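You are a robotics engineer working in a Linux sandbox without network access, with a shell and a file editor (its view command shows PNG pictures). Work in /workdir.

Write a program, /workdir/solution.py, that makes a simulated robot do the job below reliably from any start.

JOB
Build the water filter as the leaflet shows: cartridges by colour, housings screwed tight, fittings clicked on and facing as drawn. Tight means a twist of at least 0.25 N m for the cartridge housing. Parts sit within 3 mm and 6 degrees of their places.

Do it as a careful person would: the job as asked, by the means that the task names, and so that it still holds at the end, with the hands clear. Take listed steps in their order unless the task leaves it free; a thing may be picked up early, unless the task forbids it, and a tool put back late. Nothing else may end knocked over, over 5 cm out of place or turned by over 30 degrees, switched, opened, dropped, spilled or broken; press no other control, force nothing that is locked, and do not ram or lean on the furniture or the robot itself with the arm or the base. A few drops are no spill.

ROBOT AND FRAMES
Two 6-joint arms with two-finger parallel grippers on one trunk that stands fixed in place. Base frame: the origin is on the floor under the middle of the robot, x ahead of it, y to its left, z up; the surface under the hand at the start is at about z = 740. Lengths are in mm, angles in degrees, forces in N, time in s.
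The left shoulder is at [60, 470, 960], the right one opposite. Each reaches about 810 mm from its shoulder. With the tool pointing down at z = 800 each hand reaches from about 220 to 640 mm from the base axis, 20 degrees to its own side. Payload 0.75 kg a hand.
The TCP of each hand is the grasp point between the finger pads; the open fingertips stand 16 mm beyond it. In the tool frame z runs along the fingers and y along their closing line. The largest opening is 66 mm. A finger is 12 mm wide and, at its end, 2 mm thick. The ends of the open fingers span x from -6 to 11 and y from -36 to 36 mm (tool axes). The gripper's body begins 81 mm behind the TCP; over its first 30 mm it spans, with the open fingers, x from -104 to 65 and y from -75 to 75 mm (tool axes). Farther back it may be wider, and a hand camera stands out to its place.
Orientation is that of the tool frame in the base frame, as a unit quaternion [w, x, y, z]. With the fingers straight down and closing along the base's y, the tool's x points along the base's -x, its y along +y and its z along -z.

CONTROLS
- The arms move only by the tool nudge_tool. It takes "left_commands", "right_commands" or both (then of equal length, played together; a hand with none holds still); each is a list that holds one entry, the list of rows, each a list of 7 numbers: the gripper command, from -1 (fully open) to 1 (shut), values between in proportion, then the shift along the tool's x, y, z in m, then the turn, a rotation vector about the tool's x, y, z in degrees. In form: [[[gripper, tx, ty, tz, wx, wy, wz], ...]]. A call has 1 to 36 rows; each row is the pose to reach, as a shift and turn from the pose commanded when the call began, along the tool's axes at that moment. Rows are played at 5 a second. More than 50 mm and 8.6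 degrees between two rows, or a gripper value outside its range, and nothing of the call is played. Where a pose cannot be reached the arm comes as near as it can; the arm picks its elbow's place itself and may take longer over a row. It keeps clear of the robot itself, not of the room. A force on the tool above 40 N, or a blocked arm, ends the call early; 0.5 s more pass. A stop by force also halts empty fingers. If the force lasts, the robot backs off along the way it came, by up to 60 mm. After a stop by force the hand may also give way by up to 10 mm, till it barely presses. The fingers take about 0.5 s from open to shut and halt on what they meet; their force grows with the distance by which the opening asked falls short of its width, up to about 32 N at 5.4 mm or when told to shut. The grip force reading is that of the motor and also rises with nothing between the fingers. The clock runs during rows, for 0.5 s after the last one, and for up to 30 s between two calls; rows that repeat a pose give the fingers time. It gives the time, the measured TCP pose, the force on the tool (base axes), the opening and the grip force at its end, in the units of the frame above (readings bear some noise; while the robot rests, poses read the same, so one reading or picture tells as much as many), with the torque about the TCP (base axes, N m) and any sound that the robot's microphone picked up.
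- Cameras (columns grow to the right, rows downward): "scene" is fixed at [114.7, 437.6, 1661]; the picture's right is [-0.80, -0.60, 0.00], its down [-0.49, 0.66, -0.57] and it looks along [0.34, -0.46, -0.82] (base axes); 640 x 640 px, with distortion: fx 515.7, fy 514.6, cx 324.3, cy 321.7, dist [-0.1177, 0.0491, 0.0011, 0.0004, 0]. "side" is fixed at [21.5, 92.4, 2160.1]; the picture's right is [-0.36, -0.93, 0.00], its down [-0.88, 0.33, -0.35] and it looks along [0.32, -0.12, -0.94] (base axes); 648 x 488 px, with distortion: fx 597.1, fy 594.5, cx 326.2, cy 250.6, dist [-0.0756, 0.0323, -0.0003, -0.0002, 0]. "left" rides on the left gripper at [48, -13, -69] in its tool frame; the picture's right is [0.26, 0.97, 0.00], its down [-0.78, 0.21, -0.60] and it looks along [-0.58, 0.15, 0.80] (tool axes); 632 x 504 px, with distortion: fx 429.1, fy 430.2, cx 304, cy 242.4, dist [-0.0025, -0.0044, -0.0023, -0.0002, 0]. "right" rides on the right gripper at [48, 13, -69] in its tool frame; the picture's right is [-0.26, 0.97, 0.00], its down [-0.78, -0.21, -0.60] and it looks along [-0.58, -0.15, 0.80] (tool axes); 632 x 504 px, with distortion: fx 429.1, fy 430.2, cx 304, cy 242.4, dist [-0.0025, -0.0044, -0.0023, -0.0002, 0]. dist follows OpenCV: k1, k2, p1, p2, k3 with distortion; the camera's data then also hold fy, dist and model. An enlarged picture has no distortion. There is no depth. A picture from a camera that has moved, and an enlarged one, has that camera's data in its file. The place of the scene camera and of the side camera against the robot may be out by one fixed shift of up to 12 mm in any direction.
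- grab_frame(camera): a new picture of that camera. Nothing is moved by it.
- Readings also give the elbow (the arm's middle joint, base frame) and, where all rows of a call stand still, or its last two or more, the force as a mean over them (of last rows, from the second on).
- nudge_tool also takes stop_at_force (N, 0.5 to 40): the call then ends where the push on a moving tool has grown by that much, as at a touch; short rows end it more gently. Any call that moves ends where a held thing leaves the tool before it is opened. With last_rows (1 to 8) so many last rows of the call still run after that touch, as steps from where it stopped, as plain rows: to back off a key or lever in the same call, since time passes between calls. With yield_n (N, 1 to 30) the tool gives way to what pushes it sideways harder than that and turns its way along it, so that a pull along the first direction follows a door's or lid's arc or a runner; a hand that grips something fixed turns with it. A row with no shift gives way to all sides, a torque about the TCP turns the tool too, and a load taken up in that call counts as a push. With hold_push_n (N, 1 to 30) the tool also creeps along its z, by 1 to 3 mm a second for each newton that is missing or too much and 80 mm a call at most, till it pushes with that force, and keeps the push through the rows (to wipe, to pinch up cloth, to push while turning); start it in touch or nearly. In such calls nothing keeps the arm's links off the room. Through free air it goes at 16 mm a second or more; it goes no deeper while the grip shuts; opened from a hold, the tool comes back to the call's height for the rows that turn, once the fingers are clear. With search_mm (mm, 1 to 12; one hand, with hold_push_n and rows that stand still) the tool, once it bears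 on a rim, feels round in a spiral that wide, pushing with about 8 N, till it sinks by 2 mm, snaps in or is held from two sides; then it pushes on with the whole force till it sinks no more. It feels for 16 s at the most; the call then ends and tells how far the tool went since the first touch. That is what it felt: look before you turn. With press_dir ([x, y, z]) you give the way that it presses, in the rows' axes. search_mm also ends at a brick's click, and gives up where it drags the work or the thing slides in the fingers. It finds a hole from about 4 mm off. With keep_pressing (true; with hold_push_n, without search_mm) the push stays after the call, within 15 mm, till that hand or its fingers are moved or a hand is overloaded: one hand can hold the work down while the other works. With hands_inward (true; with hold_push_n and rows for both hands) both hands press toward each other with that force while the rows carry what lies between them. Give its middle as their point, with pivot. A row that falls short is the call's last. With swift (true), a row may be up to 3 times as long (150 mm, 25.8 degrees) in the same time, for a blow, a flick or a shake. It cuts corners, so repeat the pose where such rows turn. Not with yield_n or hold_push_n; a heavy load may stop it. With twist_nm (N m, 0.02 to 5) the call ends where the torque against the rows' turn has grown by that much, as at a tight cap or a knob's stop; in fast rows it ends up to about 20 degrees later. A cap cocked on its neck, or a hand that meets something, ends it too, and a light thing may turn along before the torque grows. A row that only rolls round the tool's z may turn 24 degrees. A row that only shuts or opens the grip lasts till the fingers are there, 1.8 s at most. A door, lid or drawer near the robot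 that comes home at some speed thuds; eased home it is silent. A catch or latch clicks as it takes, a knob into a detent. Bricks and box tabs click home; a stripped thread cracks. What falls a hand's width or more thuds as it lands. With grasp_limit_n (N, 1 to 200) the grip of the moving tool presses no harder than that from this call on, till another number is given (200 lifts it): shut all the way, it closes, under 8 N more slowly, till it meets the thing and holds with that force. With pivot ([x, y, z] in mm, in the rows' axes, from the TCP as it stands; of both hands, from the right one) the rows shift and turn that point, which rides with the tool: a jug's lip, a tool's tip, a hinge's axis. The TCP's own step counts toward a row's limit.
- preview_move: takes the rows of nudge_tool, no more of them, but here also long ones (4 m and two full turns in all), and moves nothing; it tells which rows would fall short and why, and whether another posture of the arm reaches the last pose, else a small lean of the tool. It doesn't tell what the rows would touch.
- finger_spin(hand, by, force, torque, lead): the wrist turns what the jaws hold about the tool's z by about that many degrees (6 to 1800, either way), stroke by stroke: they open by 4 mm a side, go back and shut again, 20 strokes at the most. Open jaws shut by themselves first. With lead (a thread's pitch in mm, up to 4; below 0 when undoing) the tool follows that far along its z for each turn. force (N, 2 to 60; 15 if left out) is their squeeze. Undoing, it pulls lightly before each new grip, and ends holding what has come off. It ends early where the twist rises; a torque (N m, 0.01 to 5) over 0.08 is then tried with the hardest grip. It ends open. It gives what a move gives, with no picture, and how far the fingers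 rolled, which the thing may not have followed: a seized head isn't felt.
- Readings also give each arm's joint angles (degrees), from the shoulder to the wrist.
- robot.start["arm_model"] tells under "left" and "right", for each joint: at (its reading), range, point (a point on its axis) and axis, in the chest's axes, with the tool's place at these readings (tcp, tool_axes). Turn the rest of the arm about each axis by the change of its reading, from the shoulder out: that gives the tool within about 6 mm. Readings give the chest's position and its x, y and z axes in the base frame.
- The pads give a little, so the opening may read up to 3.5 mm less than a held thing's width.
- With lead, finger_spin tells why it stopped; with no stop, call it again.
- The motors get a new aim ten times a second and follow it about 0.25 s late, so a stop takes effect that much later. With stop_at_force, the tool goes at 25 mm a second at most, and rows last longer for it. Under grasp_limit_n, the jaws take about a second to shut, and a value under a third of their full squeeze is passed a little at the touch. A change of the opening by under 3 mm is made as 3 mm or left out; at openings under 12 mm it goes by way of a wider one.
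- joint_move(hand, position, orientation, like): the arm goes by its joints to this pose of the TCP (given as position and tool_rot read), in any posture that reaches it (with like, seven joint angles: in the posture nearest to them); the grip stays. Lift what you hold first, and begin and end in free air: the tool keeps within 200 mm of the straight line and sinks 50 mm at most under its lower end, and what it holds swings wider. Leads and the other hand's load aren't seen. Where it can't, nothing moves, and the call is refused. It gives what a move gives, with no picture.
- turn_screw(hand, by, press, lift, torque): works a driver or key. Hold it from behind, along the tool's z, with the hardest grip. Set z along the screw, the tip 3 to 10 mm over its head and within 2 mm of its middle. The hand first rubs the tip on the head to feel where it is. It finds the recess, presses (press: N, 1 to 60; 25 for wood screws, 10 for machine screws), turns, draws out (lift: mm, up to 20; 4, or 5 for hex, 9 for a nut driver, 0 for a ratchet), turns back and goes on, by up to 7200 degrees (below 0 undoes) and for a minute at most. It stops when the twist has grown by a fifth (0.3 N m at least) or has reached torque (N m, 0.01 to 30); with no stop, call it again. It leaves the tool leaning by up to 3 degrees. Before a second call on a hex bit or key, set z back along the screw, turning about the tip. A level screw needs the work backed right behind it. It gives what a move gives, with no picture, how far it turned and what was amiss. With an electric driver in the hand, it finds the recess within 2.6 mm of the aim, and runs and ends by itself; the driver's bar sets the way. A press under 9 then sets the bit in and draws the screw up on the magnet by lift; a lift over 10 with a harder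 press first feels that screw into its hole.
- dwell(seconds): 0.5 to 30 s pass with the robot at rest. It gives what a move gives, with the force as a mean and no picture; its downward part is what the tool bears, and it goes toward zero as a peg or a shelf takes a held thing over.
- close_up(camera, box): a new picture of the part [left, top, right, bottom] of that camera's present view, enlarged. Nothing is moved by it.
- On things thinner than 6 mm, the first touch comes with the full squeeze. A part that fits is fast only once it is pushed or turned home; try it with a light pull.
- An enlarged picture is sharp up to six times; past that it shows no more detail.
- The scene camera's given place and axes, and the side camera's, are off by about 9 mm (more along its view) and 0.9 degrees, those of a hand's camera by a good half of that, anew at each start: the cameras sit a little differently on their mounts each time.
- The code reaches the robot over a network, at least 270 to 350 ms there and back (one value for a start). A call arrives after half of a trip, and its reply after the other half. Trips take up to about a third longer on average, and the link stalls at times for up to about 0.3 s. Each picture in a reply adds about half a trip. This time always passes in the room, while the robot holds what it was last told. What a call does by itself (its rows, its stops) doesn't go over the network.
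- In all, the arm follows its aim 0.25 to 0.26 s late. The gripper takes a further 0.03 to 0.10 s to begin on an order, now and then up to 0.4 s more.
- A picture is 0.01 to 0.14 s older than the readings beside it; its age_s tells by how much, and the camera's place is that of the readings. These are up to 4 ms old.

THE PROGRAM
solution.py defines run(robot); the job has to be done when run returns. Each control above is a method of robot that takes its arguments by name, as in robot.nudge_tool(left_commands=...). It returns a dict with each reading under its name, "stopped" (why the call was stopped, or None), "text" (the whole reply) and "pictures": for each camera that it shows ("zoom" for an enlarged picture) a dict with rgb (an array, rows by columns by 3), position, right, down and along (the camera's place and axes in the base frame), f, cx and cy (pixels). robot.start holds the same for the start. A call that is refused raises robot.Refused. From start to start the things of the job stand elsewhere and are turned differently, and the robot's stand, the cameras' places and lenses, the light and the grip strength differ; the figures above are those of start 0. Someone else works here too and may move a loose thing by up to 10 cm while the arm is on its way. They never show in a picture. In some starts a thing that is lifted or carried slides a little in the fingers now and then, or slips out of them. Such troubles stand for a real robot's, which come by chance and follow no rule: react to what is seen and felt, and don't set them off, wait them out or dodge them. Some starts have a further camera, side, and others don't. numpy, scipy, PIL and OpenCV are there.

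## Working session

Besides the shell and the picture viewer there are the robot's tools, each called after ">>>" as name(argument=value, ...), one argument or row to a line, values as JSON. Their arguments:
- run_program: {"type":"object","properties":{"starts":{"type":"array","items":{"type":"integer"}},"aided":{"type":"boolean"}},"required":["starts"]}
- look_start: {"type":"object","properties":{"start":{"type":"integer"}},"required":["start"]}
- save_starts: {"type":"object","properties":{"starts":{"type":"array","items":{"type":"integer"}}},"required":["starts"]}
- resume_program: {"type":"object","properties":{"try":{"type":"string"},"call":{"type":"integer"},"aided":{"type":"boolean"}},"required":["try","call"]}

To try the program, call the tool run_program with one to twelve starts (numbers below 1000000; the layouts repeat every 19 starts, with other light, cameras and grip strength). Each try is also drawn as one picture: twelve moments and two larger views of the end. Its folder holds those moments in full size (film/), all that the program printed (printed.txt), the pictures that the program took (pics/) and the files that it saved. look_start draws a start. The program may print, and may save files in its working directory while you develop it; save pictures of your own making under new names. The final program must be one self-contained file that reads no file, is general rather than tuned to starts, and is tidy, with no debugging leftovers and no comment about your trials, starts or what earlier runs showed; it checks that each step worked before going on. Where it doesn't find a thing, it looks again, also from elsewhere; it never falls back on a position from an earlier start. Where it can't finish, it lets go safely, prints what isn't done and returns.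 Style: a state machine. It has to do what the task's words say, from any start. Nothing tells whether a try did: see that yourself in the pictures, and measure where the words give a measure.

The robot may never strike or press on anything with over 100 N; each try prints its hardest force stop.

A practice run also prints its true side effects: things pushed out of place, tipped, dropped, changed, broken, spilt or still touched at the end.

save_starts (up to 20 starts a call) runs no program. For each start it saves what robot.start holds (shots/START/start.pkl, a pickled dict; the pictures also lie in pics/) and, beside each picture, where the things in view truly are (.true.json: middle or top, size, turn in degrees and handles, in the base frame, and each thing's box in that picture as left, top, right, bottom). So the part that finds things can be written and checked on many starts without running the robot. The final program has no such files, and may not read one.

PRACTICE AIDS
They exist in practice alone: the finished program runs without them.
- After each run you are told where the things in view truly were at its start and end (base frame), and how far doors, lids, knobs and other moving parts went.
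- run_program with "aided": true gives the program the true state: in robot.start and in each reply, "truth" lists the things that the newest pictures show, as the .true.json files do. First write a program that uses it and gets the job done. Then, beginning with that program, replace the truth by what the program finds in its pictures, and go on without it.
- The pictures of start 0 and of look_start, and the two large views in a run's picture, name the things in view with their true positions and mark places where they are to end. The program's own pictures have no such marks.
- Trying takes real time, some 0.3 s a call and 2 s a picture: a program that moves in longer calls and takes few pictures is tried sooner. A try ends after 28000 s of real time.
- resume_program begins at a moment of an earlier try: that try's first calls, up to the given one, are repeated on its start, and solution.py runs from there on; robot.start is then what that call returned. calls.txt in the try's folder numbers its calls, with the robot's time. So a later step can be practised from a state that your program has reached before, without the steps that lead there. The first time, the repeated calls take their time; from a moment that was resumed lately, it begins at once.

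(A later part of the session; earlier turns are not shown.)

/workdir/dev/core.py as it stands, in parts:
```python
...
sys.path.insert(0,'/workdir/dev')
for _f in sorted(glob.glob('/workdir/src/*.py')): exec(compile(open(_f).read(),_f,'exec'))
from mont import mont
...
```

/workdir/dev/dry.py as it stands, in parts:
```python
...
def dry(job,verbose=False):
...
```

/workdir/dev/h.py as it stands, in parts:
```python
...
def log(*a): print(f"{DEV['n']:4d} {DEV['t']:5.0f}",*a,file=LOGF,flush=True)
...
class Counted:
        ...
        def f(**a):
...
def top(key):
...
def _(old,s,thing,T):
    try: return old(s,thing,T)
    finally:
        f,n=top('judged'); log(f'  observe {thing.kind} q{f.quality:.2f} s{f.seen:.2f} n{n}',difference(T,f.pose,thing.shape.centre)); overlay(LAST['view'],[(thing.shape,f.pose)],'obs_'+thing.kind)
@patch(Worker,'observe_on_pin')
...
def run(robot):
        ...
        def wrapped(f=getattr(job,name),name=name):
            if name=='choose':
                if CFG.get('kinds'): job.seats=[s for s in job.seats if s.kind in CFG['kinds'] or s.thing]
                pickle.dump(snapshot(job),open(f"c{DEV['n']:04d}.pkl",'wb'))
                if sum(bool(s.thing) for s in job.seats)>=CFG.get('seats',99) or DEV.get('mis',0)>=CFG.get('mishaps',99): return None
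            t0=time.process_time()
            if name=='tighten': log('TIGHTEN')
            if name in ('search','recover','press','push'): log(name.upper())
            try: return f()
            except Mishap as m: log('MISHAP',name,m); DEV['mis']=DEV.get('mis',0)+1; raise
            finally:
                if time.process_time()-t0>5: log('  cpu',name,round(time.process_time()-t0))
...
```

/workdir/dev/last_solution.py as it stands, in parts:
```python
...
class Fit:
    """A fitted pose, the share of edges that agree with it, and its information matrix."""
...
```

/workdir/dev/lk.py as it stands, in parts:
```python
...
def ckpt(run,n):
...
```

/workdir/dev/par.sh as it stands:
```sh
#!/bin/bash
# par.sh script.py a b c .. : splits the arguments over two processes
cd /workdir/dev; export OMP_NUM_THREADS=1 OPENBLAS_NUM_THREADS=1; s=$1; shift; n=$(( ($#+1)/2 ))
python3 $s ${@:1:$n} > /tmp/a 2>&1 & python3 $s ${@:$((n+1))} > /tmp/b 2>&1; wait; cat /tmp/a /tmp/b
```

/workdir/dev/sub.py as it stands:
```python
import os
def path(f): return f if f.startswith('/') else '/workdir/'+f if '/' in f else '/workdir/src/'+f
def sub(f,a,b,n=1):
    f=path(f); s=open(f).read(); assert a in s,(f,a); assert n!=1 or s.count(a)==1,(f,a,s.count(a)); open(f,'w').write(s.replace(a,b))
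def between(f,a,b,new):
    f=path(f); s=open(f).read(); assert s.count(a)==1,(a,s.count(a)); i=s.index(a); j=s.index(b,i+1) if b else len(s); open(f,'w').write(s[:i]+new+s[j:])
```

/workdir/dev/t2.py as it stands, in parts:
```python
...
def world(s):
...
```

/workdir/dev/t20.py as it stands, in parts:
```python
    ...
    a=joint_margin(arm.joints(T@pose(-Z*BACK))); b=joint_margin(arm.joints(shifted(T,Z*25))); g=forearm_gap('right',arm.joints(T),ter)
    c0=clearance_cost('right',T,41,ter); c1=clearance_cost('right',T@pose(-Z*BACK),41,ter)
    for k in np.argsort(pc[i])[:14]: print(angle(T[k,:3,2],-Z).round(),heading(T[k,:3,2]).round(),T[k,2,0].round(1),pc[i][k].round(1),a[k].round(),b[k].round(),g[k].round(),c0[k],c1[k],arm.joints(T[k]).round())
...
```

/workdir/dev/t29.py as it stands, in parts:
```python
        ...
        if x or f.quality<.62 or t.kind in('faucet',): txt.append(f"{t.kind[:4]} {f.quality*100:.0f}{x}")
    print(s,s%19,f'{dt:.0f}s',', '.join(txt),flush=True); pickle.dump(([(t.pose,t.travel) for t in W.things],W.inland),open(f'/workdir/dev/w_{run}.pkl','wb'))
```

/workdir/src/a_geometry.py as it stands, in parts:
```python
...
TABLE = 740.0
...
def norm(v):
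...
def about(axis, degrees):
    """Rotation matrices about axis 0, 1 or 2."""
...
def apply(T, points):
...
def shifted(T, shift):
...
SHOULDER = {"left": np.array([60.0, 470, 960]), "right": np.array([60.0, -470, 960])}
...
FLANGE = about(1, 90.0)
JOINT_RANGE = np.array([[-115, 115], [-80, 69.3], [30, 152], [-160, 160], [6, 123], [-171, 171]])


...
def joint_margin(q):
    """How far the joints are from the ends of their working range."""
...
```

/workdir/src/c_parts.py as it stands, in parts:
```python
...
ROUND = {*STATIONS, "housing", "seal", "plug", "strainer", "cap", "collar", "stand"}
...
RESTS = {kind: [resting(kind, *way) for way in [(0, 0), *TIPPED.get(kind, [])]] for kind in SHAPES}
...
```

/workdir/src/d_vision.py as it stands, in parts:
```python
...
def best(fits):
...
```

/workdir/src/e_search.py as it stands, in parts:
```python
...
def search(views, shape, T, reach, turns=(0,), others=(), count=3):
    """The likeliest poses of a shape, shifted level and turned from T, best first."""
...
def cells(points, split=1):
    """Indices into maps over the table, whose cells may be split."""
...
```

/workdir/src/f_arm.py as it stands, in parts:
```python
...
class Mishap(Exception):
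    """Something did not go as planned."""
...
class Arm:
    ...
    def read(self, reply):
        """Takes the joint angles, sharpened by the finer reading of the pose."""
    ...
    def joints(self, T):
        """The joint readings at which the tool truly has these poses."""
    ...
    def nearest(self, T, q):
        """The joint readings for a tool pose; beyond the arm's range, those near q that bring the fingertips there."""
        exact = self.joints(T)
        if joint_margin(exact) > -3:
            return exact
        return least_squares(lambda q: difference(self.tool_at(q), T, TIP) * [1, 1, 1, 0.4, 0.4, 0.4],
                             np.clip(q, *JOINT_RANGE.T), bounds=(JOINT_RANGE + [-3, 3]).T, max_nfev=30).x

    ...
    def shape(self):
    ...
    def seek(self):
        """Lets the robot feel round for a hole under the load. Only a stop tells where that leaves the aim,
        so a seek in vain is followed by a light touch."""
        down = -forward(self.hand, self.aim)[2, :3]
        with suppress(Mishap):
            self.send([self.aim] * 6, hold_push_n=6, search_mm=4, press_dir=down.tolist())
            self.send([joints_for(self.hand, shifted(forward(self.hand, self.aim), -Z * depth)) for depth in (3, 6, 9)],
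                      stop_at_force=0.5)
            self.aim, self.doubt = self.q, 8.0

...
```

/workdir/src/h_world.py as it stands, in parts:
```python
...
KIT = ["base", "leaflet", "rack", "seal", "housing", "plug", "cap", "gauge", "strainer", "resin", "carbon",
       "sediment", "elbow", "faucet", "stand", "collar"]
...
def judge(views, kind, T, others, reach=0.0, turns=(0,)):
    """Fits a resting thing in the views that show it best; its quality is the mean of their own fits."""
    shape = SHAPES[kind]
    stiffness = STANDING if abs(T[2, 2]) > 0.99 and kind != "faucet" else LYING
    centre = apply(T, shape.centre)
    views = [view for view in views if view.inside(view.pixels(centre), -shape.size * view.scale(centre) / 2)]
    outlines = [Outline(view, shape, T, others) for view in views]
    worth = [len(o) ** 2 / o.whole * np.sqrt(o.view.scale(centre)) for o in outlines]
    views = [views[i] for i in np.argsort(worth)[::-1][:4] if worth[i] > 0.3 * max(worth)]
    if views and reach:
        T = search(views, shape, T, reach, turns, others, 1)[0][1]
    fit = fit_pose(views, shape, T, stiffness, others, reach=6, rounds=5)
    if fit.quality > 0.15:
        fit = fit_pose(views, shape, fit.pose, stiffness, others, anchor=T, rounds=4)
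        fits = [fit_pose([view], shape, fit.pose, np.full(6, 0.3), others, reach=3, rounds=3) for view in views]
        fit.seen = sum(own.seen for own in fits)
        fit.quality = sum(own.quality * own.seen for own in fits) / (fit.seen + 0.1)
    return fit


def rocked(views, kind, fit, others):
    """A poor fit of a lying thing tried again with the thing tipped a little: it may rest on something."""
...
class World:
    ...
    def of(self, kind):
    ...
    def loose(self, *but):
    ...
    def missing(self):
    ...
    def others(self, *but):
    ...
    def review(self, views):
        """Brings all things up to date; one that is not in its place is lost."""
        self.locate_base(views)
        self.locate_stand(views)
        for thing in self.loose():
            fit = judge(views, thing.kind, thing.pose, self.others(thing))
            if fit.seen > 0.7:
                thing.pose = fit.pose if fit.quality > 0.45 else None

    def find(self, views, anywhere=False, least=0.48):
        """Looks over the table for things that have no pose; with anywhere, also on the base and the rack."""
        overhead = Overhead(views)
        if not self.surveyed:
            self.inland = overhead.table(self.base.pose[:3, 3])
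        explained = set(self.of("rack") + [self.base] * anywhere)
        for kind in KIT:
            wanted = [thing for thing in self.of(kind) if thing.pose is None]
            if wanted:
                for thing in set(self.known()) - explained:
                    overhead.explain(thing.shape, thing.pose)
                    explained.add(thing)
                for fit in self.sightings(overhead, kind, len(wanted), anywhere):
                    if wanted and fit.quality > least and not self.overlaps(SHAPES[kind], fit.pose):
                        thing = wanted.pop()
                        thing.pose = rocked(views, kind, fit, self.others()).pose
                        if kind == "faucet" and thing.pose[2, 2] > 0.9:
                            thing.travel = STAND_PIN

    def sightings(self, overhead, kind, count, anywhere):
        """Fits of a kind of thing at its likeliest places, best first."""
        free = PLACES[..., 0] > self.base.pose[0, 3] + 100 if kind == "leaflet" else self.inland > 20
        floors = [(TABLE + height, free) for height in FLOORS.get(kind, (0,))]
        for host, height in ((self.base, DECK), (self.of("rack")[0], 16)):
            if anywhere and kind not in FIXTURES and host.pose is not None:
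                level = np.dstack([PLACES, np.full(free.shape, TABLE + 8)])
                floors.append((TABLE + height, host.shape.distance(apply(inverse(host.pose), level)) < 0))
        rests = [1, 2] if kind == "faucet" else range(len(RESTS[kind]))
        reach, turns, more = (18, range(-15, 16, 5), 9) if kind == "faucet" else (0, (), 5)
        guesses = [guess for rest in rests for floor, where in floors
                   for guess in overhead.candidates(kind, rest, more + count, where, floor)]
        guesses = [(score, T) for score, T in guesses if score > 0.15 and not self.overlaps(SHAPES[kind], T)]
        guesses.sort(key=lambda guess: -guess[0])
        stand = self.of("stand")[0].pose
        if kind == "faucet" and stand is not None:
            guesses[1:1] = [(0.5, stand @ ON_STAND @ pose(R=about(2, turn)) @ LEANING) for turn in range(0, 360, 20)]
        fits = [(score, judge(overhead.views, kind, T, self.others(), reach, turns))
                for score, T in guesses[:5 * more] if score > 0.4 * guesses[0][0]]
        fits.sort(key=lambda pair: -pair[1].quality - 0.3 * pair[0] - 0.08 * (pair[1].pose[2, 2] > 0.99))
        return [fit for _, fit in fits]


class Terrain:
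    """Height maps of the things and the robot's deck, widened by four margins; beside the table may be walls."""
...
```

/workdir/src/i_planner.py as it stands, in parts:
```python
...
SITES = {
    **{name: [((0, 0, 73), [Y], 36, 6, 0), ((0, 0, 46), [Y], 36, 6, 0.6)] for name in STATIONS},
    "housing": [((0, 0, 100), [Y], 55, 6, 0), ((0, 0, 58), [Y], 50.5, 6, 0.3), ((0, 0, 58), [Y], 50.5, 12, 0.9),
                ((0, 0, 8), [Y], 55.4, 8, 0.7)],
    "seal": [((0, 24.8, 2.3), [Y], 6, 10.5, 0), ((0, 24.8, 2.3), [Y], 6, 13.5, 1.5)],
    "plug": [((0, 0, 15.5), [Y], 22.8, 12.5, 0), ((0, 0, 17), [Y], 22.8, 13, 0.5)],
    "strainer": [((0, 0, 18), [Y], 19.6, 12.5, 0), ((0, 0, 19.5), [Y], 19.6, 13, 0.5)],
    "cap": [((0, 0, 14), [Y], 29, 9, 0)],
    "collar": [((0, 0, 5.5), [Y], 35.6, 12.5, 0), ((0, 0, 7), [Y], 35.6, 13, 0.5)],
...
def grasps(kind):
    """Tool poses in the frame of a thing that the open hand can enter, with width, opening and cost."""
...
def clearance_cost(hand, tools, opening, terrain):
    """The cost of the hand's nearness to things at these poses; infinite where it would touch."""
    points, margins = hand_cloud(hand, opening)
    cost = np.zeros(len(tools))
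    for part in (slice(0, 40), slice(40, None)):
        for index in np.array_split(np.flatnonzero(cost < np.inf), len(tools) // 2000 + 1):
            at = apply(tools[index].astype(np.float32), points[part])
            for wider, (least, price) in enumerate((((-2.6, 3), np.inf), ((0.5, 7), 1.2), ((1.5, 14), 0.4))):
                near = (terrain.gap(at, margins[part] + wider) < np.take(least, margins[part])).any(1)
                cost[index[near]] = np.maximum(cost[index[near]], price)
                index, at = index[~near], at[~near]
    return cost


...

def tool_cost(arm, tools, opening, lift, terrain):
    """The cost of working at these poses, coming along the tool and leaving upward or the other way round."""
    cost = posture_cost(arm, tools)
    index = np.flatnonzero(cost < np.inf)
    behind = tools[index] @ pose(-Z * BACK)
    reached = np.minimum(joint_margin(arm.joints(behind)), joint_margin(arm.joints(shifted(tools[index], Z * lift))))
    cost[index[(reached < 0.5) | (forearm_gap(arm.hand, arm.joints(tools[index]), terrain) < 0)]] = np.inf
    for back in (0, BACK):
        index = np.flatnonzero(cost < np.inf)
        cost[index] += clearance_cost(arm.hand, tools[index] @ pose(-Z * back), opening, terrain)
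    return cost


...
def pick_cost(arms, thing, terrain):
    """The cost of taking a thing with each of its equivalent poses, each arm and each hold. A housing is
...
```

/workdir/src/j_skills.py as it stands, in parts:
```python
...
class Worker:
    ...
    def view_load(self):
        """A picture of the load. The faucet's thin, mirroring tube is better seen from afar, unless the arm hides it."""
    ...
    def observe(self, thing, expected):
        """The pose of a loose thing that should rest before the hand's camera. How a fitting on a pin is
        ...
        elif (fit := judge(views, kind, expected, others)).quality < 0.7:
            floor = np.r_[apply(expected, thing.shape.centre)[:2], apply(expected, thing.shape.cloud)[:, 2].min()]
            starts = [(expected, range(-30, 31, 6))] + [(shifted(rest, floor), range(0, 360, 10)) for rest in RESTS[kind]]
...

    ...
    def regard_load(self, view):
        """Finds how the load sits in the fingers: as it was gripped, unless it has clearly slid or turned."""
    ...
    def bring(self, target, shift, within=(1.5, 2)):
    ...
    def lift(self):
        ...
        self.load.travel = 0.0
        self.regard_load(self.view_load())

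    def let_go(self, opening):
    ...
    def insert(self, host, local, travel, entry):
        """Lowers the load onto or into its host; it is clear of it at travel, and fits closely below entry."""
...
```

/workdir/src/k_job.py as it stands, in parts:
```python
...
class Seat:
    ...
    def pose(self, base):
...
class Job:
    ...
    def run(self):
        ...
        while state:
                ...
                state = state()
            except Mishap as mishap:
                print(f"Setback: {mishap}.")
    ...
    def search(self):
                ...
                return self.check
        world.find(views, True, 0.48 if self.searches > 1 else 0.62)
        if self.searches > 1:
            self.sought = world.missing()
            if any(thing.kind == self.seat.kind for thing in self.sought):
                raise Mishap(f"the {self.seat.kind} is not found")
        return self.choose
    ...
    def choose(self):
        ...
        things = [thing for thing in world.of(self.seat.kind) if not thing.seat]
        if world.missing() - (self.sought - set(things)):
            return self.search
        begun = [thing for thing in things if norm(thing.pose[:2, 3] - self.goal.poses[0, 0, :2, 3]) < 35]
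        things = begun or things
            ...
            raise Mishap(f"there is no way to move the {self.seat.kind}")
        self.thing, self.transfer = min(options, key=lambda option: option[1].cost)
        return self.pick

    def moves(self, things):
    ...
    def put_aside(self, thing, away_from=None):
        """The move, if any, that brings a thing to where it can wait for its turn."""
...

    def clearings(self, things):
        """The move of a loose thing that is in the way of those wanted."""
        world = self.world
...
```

View /workdir/v/a.jpg

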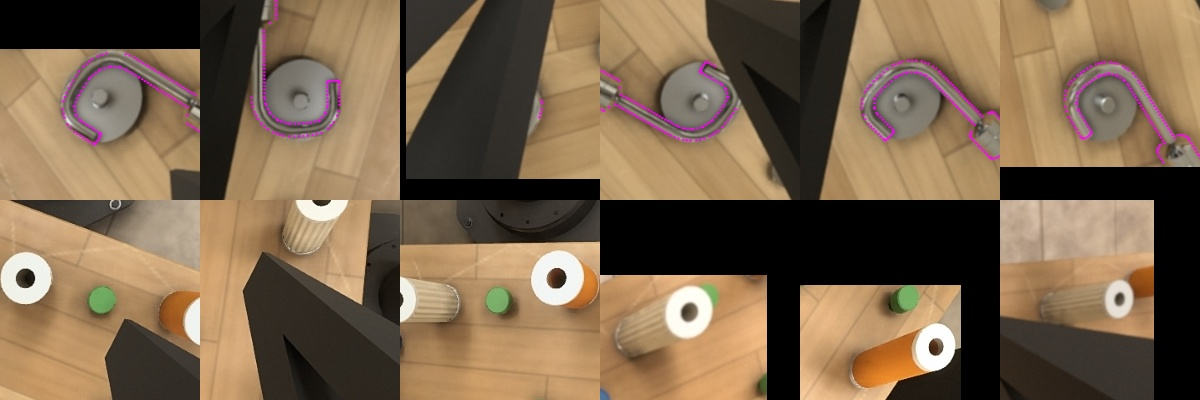

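```bash
cd /workdir/dev; cat > /tmp/e5.py <<'EOF'
import sys; sys.path.insert(0,'/workdir/dev')
from sub import *
sub('h_world.py','''        T = search(views, shape, T, reach, turns, others, 1)[0][1]
    fit''','''        T = search(views, shape, T, reach, (0,) if kind in ROUND and abs(T[2, 2]) > 0.99 else turns, others, 1)[0][1]
    fit''')
sub('h_world.py','''        for kind in KIT:
            wanted''','''        for kind in KIT * 2:
            wanted''')
sub('h_world.py','''reach, turns, more = (18, range(-15, 16, 5), 9) if kind == "faucet" else (0, (), 5)''','''reach, more = 18 if kind in ("faucet", "stand") else 5, 9 if kind == "faucet" else 5''')
sub('h_world.py','''self.others(), reach, turns))''','''self.others(), reach, range(-15, 16, 5)))''')
between('j_skills.py','''            floor = np.r_[apply(expected''','''        thing.pose = fit.pose if fit.quality > 0.45 else None
        if thing.pose is None:
            raise Mishap(f"the {kind} is not where''','''            near = judge(views, kind, expected, others, 25, range(-30, 31, 6))
            fit = rocked(views, kind, near if near.quality > fit.quality + 0.08 else fit, others)
            floor = np.r_[apply(expected, thing.shape.centre)[:2], apply(expected, thing.shape.cloud)[:, 2].min()]
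            rival = best(judge(views, kind, shifted(rest, floor), others, 25, range(0, 360, 10)) for rest in RESTS[kind])
            if rival.quality > fit.quality + 0.18:
                fit = Fit(None)
''')
EOF
python3 /tmp/e5.py; grep found ../runs/044_start22/log.txt | sed 's/\.0//g' | cut -c1-900; cat > t30.py <<'EOF'
from lk import *
import itertools
def first(run): return int(sorted(glob.glob(f'/workdir/runs/{run}*/c0*.pkl'))[0][-8:-4])
def pc(arm, tools, m, m2):
    q = arm.joints(tools); return joint_margin(q)
for run in ('044_start21','044_start22'):
    arms,W,seats=ckpt(run,first(run)); cap=W.of('cap')[0]; ter=Terrain(W,*W.loose())
    for z,depth in ((14,9),(17,12),(19,13),(20,14)):
        for lim in (69.3,70.3,71.3):
            JOINT_RANGE[1,1]=lim; SITES['cap']=[((0,0,z),[Y],29,depth,0)]; grasps.cache_clear()
            print(run[-2:],z,depth,lim,pick_cost(list(arms.values()),cap,ter).min((0,2)).round(1),end=' | ')
        print()
EOF
OMP_NUM_THREADS=1 python3 t30.py
```

```text
  72   199 found [('base', [547, 55, 770]), ('leaflet', [862, 125, 876]), ('rack', [544, 364, 751]), ('seal', [565, 295, 766]), ('seal', [567, 363, 767]), ('seal', [569, 431, 767]), ('housing', [680, -137, 766]), ('housing', [685, -302, 767]), ('housing', [529, -204, 767]), ('plug', [444, 193, 749]), ('plug', [328, 397, 750]), ('plug', [637, 534, 749]), ('cap', [651, 64, 752]), ('gauge', [373, 227, 752]), ('strainer', [421, 455, 751]), ('resin', [428, 353, 783]), ('carbon', [387, 126, 783]), ('sediment', [391, 283, 783]), ('elbow', [322, 155, 754]), ('faucet', [395, -236, 753]), ('stand', [509, -294, 752]), ('collar', [356, -251, 745]), ('collar', [322, -27, 744])]
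21 14 9 69.3 [inf inf] | 21 14 9 70.3 [inf inf] | 21 14 9 71.3 [inf inf] | 
21 17 12 69.3 [inf 4.8] | 21 17 12 70.3 [inf 4.5] | 21 17 12 71.3 [inf 4.2] | 
21 19 13 69.3 [inf 4.6] | 21 19 13 70.3 [inf 4.3] | 21 19 13 71.3 [inf 4.1] | 
21 20 14 69.3 [inf 4.4] | 21 20 14 70.3 [inf 4.1] | 21 20 14 71.3 [inf 3.9] | 
22 14 9 69.3 [inf inf] | 22 14 9 70.3 [inf inf] | 22 14 9 71.3 [inf inf] | 
22 17 12 69.3 [4.8 inf] | 22 17 12 70.3 [4.5 inf] | 22 17 12 71.3 [4.2 inf] | 
22 19 13 69.3 [4.5 inf] | 22 19 13 70.3 [4.2 inf] | 22 19 13 71.3 [ 4. inf] | 
22 20 14 69.3 [3.5 inf] | 22 20 14 70.3 [3.3 inf] | 22 20 14 71.3 [ 3. inf] | 
```

```bash
cd /workdir/dev; cat > /tmp/e6.py <<'EOF'
import sys; sys.path.insert(0,'/workdir/dev')
from sub import *
sub('i_planner.py','''"cap": [((0, 0, 14), [Y], 29, 9, 0)],''','''"cap": [((0, 0, 14), [Y], 29, 9, 0), ((0, 0, 19), [Y], 29, 13, 0.8)],''')
EOF
python3 /tmp/e6.py; cat > t31.py <<'EOF'
from lk import *
arms,W,seats=ckpt('044_start21',72); A=list(arms.values()); rng=np.random.default_rng(0)
for t in W.things[2:]: t.pose=None
def zone(kind,rest,bases=((490,-100),(540,0),(540,50),(525,-140))):
    th=W.of(kind)[0]; res=[]
    for b in bases:
        W.base.pose=pose([*b,TABLE],about(2,-90)); W.things[1].pose=pose([b[0]+215,b[1]+60,TABLE],W.things[1].pose[:3,:3]); ter=Terrain(W,th); n=0
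        while n<25:
            p=np.array([b[0]+rng.uniform(60,200),b[1]+rng.uniform(-220,220),TABLE]); r=min(norm(p[:2]-S[:2]) for S in SHOULDER.values())
            T=pose(p,about(2,rng.uniform(0,360)))@RESTS[kind][rest]
            if r>735 or ter.room[cells(apply(T,th.shape.cloud),2)].min()<20: continue
            n+=1; th.pose=T; c=(pick_cost(A,th,ter)+grasps(kind)[3]).min(); res.append((r,p[0]-b[0]-58,c)); th.pose=None
    res=np.array(res); bad=res[res[:,2]==np.inf]; print(kind,rest,'dead',len(bad),'of',len(res),bad[np.argsort(bad[:,0])][:9,:2].round().astype(int).tolist(),flush=True)
if __name__=='__main__':
    for a in sys.argv[1:]: zone(a[:-1],int(a[-1]))
EOF
./par.sh t31.py cap0 plug0 strainer0 strainer1 collar0 housing0 housing1 elbow1 gauge1 faucet1 resin0
```

```text
cap 0 dead 5 of 100 [[731, 88], [732, 93], [733, 102], [733, 53], [734, 50]]
plug 0 dead 1 of 100 [[732, 48]]
strainer 0 dead 1 of 100 [[729, 48]]
strainer 1 dead 19 of 100 [[646, 27], [671, 27], [689, 44], [689, 37], [708, 72], [711, 41], [714, 32], [716, 30], [717, 32]]
collar 0 dead 14 of 100 [[706, 46], [713, 49], [719, 80], [720, 75], [721, 57], [725, 54], [726, 53], [727, 82], [728, 103]]
housing 0 dead 0 of 100 []
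housing 1 dead 2 of 100 [[723, 55], [731, 110]]
elbow 1 dead 19 of 100 [[704, 67], [713, 82], [715, 89], [718, 51], [719, 80], [721, 57], [724, 79], [725, 54], [726, 53]]
gauge 1 dead 21 of 100 [[681, 47], [689, 52], [705, 56], [708, 72], [712, 113], [712, 79], [713, 53], [720, 56], [721, 65]]
faucet 1 dead 6 of 100 [[719, 78], [727, 65], [727, 63], [730, 92], [731, 79], [732, 52]]
resin 0 dead 0 of 100 []
```

```bash
cd /workdir/dev; cat > t32.py <<'EOF'
from t31 import *
import t31, lk, core
G=pick_cost.__globals__
def patch_src(name,*pairs):
    import inspect,re
    src=''.join(open(f).read() for f in sorted(glob.glob('/workdir/src/*.py'))); i=src.index(f'\ndef {name}(')+1; j=src.index('\n\n\n',i); s=src[i:j]
    for a,b in pairs: assert a in s,a; s=s.replace(a,b)
    exec(s,G)
for mode in sys.argv[1:]:
    t31.rng=np.random.default_rng(0); print('mode',mode)
    JOINT_RANGE[1,1]=70.9 if 'a' in mode else 69.3; JOINT_RANGE[2,0]=22 if 'q' in mode else 30
    patch_src('tool_cost',*([('reached < 0.5','reached < -150')] if 'b' in mode else []))
    patch_src('clearance_cost',*([('(-2.6, 3)','(-2.6, -1)')] if 'c' in mode else []))
    for a in ('collar0','elbow1','gauge1'): zone(a[:-1],int(a[-1]))
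EOF
./par.sh t32.py a b q c ab abqc | cut -c1-150
```

```text
mode a
collar 0 dead 16 of 100 [[710, 41], [711, 58], [715, 55], [719, 46], [720, 60], [720, 39], [724, 42], [731, 88], [732, 93]]
elbow 1 dead 11 of 100 [[702, 55], [703, 81], [711, 98], [712, 46], [721, 83], [723, 64], [724, 90], [725, 86], [726, 71]]
gauge 1 dead 24 of 100 [[673, 35], [686, 42], [699, 55], [703, 56], [703, 41], [706, 99], [707, 79], [708, 66], [709, 43]]
mode b
collar 0 dead 18 of 100 [[707, 54], [710, 41], [711, 58], [715, 55], [719, 46], [720, 60], [720, 39], [724, 42], [730, 83]]
elbow 1 dead 14 of 100 [[683, 45], [700, 49], [702, 55], [703, 81], [703, 81], [711, 98], [712, 46], [721, 83], [723, 64]]
gauge 1 dead 24 of 100 [[673, 35], [686, 42], [699, 55], [703, 56], [703, 41], [706, 99], [707, 79], [708, 66], [709, 43]]
mode q
collar 0 dead 18 of 100 [[707, 54], [710, 41], [711, 58], [715, 55], [719, 46], [720, 60], [720, 39], [724, 42], [730, 83]]
elbow 1 dead 14 of 100 [[683, 45], [700, 49], [702, 55], [703, 81], [703, 81], [711, 98], [712, 46], [721, 83], [723, 64]]
gauge 1 dead 24 of 100 [[673, 35], [686, 42], [699, 55], [703, 56], [703, 41], [706, 99], [707, 79], [708, 66], [709, 43]]
mode c
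collar 0 dead 16 of 100 [[707, 54], [710, 41], [719, 46], [720, 60], [720, 39], [724, 42], [730, 83], [731, 88], [732, 93]]
elbow 1 dead 11 of 100 [[683, 45], [702, 55], [703, 81], [711, 98], [712, 46], [721, 83], [724, 90], [725, 86], [726, 71]]
gauge 1 dead 23 of 100 [[673, 35], [699, 55], [703, 56], [703, 41], [706, 99], [707, 79], [708, 66], [709, 43], [710, 107]]
mode ab
collar 0 dead 16 of 100 [[710, 41], [711, 58], [715, 55], [719, 46], [720, 60], [720, 39], [724, 42], [731, 88], [732, 93]]
elbow 1 dead 11 of 100 [[702, 55], [703, 81], [711, 98], [712, 46], [721, 83], [723, 64], [724, 90], [725, 86], [726, 71]]
gauge 1 dead 24 of 100 [[673, 35], [686, 42], [699, 55], [703, 56], [703, 41], [706, 99], [707, 79], [708, 66], [709, 43]]
mode abqc
collar 0 dead 13 of 100 [[710, 41], [719, 46], [720, 39], [724, 42], [731, 88], [732, 93], [733, 102], [733, 76], [733, 53]]
elbow 1 dead 9 of 100 [[703, 81], [711, 98], [712, 46], [721, 83], [724, 90], [725, 86], [726, 71], [732, 48], [734, 78]]
gauge 1 dead 23 of 100 [[673, 35], [699, 55], [703, 56], [703, 41], [706, 99], [707, 79], [708, 66], [709, 43], [710, 107]]
```

```bash
cd /workdir/dev; cat > /tmp/e7.py <<'EOF'
import sys; sys.path.insert(0,'/workdir/dev')
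from sub import *
sub('a_geometry.py','''JOINT_RANGE = np.array([[-115, 115], [-80, 69.3], [30, 152], [-160, 160], [6, 123], [-171, 171]])
''','''JOINT_RANGE = np.array([[-115, 115], [-80, 69.8], [30, 152], [-160, 160], [6, 123], [-171, 171]])
JOINT_LIMITS = JOINT_RANGE + np.outer([3, 0, 3.5, 3, 2.5, 3], [-1, 1])
''')
sub('f_arm.py','''        if joint_margin(exact) > -3:
            return exact''','''        if ((exact > JOINT_LIMITS[:, 0]) & (exact < JOINT_LIMITS[:, 1])).all():
            return exact''')
sub('f_arm.py','bounds=(JOINT_RANGE + [-3, 3]).T','bounds=JOINT_LIMITS.T')
sub('j_skills.py','''        self.regard_load(self.view_load())
        self.bring(target, Z * 6, (3, 3))''','''        with suppress(Mishap):
            self.regard_load(self.view_load())
        self.bring(target, Z * 6, (3, 3))''')
sub('k_job.py','''        if world.missing() - (self.sought - set(things)):
            return self.search
''','''        if self.sought & set(things) and (options := self.uncoverings()):
            self.sought, self.searches = set(), 0
            return self.begin(options)
        if world.missing() - (self.sought - set(things)):
            return self.search
''')
sub('k_job.py','''        self.thing, self.transfer = min(options, key=lambda option: option[1].cost)
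        return self.pick
''','''        return self.begin(options)

    def begin(self, options):
        self.thing, self.transfer = min(options, key=lambda option: option[1].cost)
        return self.pick
''')
sub('k_job.py','''    def clearings(self, things):
''','''    def uncoverings(self):
        """The move of the lying faucet, under which a thing that is not found may be."""
        faucet = self.world.of("faucet")[0]
        return self.put_aside(faucet, faucet.centre) if faucet in self.world.loose() and faucet.pose[2, 2] < 0.9 else []

    def clearings(self, things):
''')
sub('k_job.py','''        world.find(views, True, 0.48 if self.searches > 1 else 0.62)
        if self.searches > 1:
            self.sought = world.missing()
''','''        world.find(views, True, 0.48 if self.searches > 1 else 0.62)
        self.sought &= world.missing()
        if self.searches > 1:
            self.sought = world.missing()
''')
sub('k_job.py','except Mishap as mishap:','except (Mishap, ValueError) as mishap:')
sub('dev/h.py',"            except Mishap as m: log(","            except ValueError: log('MISHAP',traceback.format_exc()); DEV['mis']=DEV.get('mis',0)+1; raise\n            except Mishap as m: log(")
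sub('dev/h.py',"f,n=top('judged'); log(f'  observe {thing.kind} q{f.quality:.2f} s{f.seen:.2f} n{n}'","fs=LAST.get('judged',[])+LAST.get('fits',[]); f,n=top('judged'); f=([g for g in fs if g.pose is thing.pose]+[f])[0]; log(f'  observe {thing.kind} q{f.quality:.2f} s{f.seen:.2f} n{n}'")
EOF
python3 /tmp/e7.py; ./par.sh t29.py 045_start{26,28,30,31} 043_start{24,37}; cd ..; echo '{"mishaps":8}' > dev/cfg.json; dev/build.sh dev/h.py
```

```text
26 7 43s hous 75f60y-0, hous 85f58y-0, hous 85f64y0, fauc 74
28 9 39s hous 83e3f67y0, hous 78f53^, hous 79f59^, stra 89e3, sedi 72e3, fauc 75, coll 84e3
30 11 40s hous 85f67y-0, hous 87f64y-0, hous 75f62^, fauc 82
31 12 42s seal 95e4, seal 97e3, hous 80e3f63y-1, hous 65f46^, hous 80f65y-1, plug 86e3, plug 92e3, fauc 74, coll 65e3
24 5 41s hous 80e4f58y-1, hous 74f57^, hous 81f62^, plug 88e4, plug 90e4, resi 73e4, sedi 76e4, fauc 79
37 18 43s seal 90e137, seal 91e68, hous 79f62y0, hous 83f64y1, hous 77f60^, fauc 76
2708 solution.py
```

```bash
cd /workdir && cat dev/cfg.json && cat dev/build.sh && cat dev/sm.sh && ls runs | tail -20 && wc -l src/*.py solution.py && df -h /workdir | tail -1
```

```text
{"mishaps":8}
#!/bin/bash
# build.sh            -> final solution.py ; build.sh FILE.. -> sources + dev files
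cd /workdir; cat src/*.py "$@" > solution.py; python3 -m py_compile solution.py && wc -l solution.py
#!/bin/bash
# sm.sh RUNPREFIX : summary of mishaps, presses and audit
for d in /workdir/runs/$1*/; do echo == $(basename $d) $(grep -h END $d/log.txt) "seal presses $(grep -c pressed $d/log.txt)" "transfers $(grep -c TRANSFER $d/log.txt)"; grep -h "MISHAP\|topped\|Error\|thud\|crack" $d/log.txt | sed 's/  */ /g' | cut -c1-120; grep -h AUDIT $d/log.txt | sed 's/[][]/ /g' | awk '{printf "%s q%s d%.1f z%s yaw %s | ", $4, substr($5,2), sqrt($7*$7+$8*$8), $9, $12} END {print ""}'; done
042_start37
042_start46
043_start24
043_start34
043_start37
043_start46
044_start19
044_start21
044_start22
044_start39
045_start23
045_start25
045_start26
045_start28
045_start29
045_start30
045_start31
045_start32
045_start35
045_start36
   178 src/a_geometry.py
   237 src/b_shapes.py
   162 src/c_parts.py
   192 src/d_vision.py
   179 src/e_search.py
   225 src/f_arm.py
   105 src/g_calibration.py
   216 src/h_world.py
   218 src/i_planner.py
   422 src/j_skills.py
   363 src/k_job.py
  2708 solution.py
  5205 total
/dev/vda        252G  6.2G   75G   8% /
```

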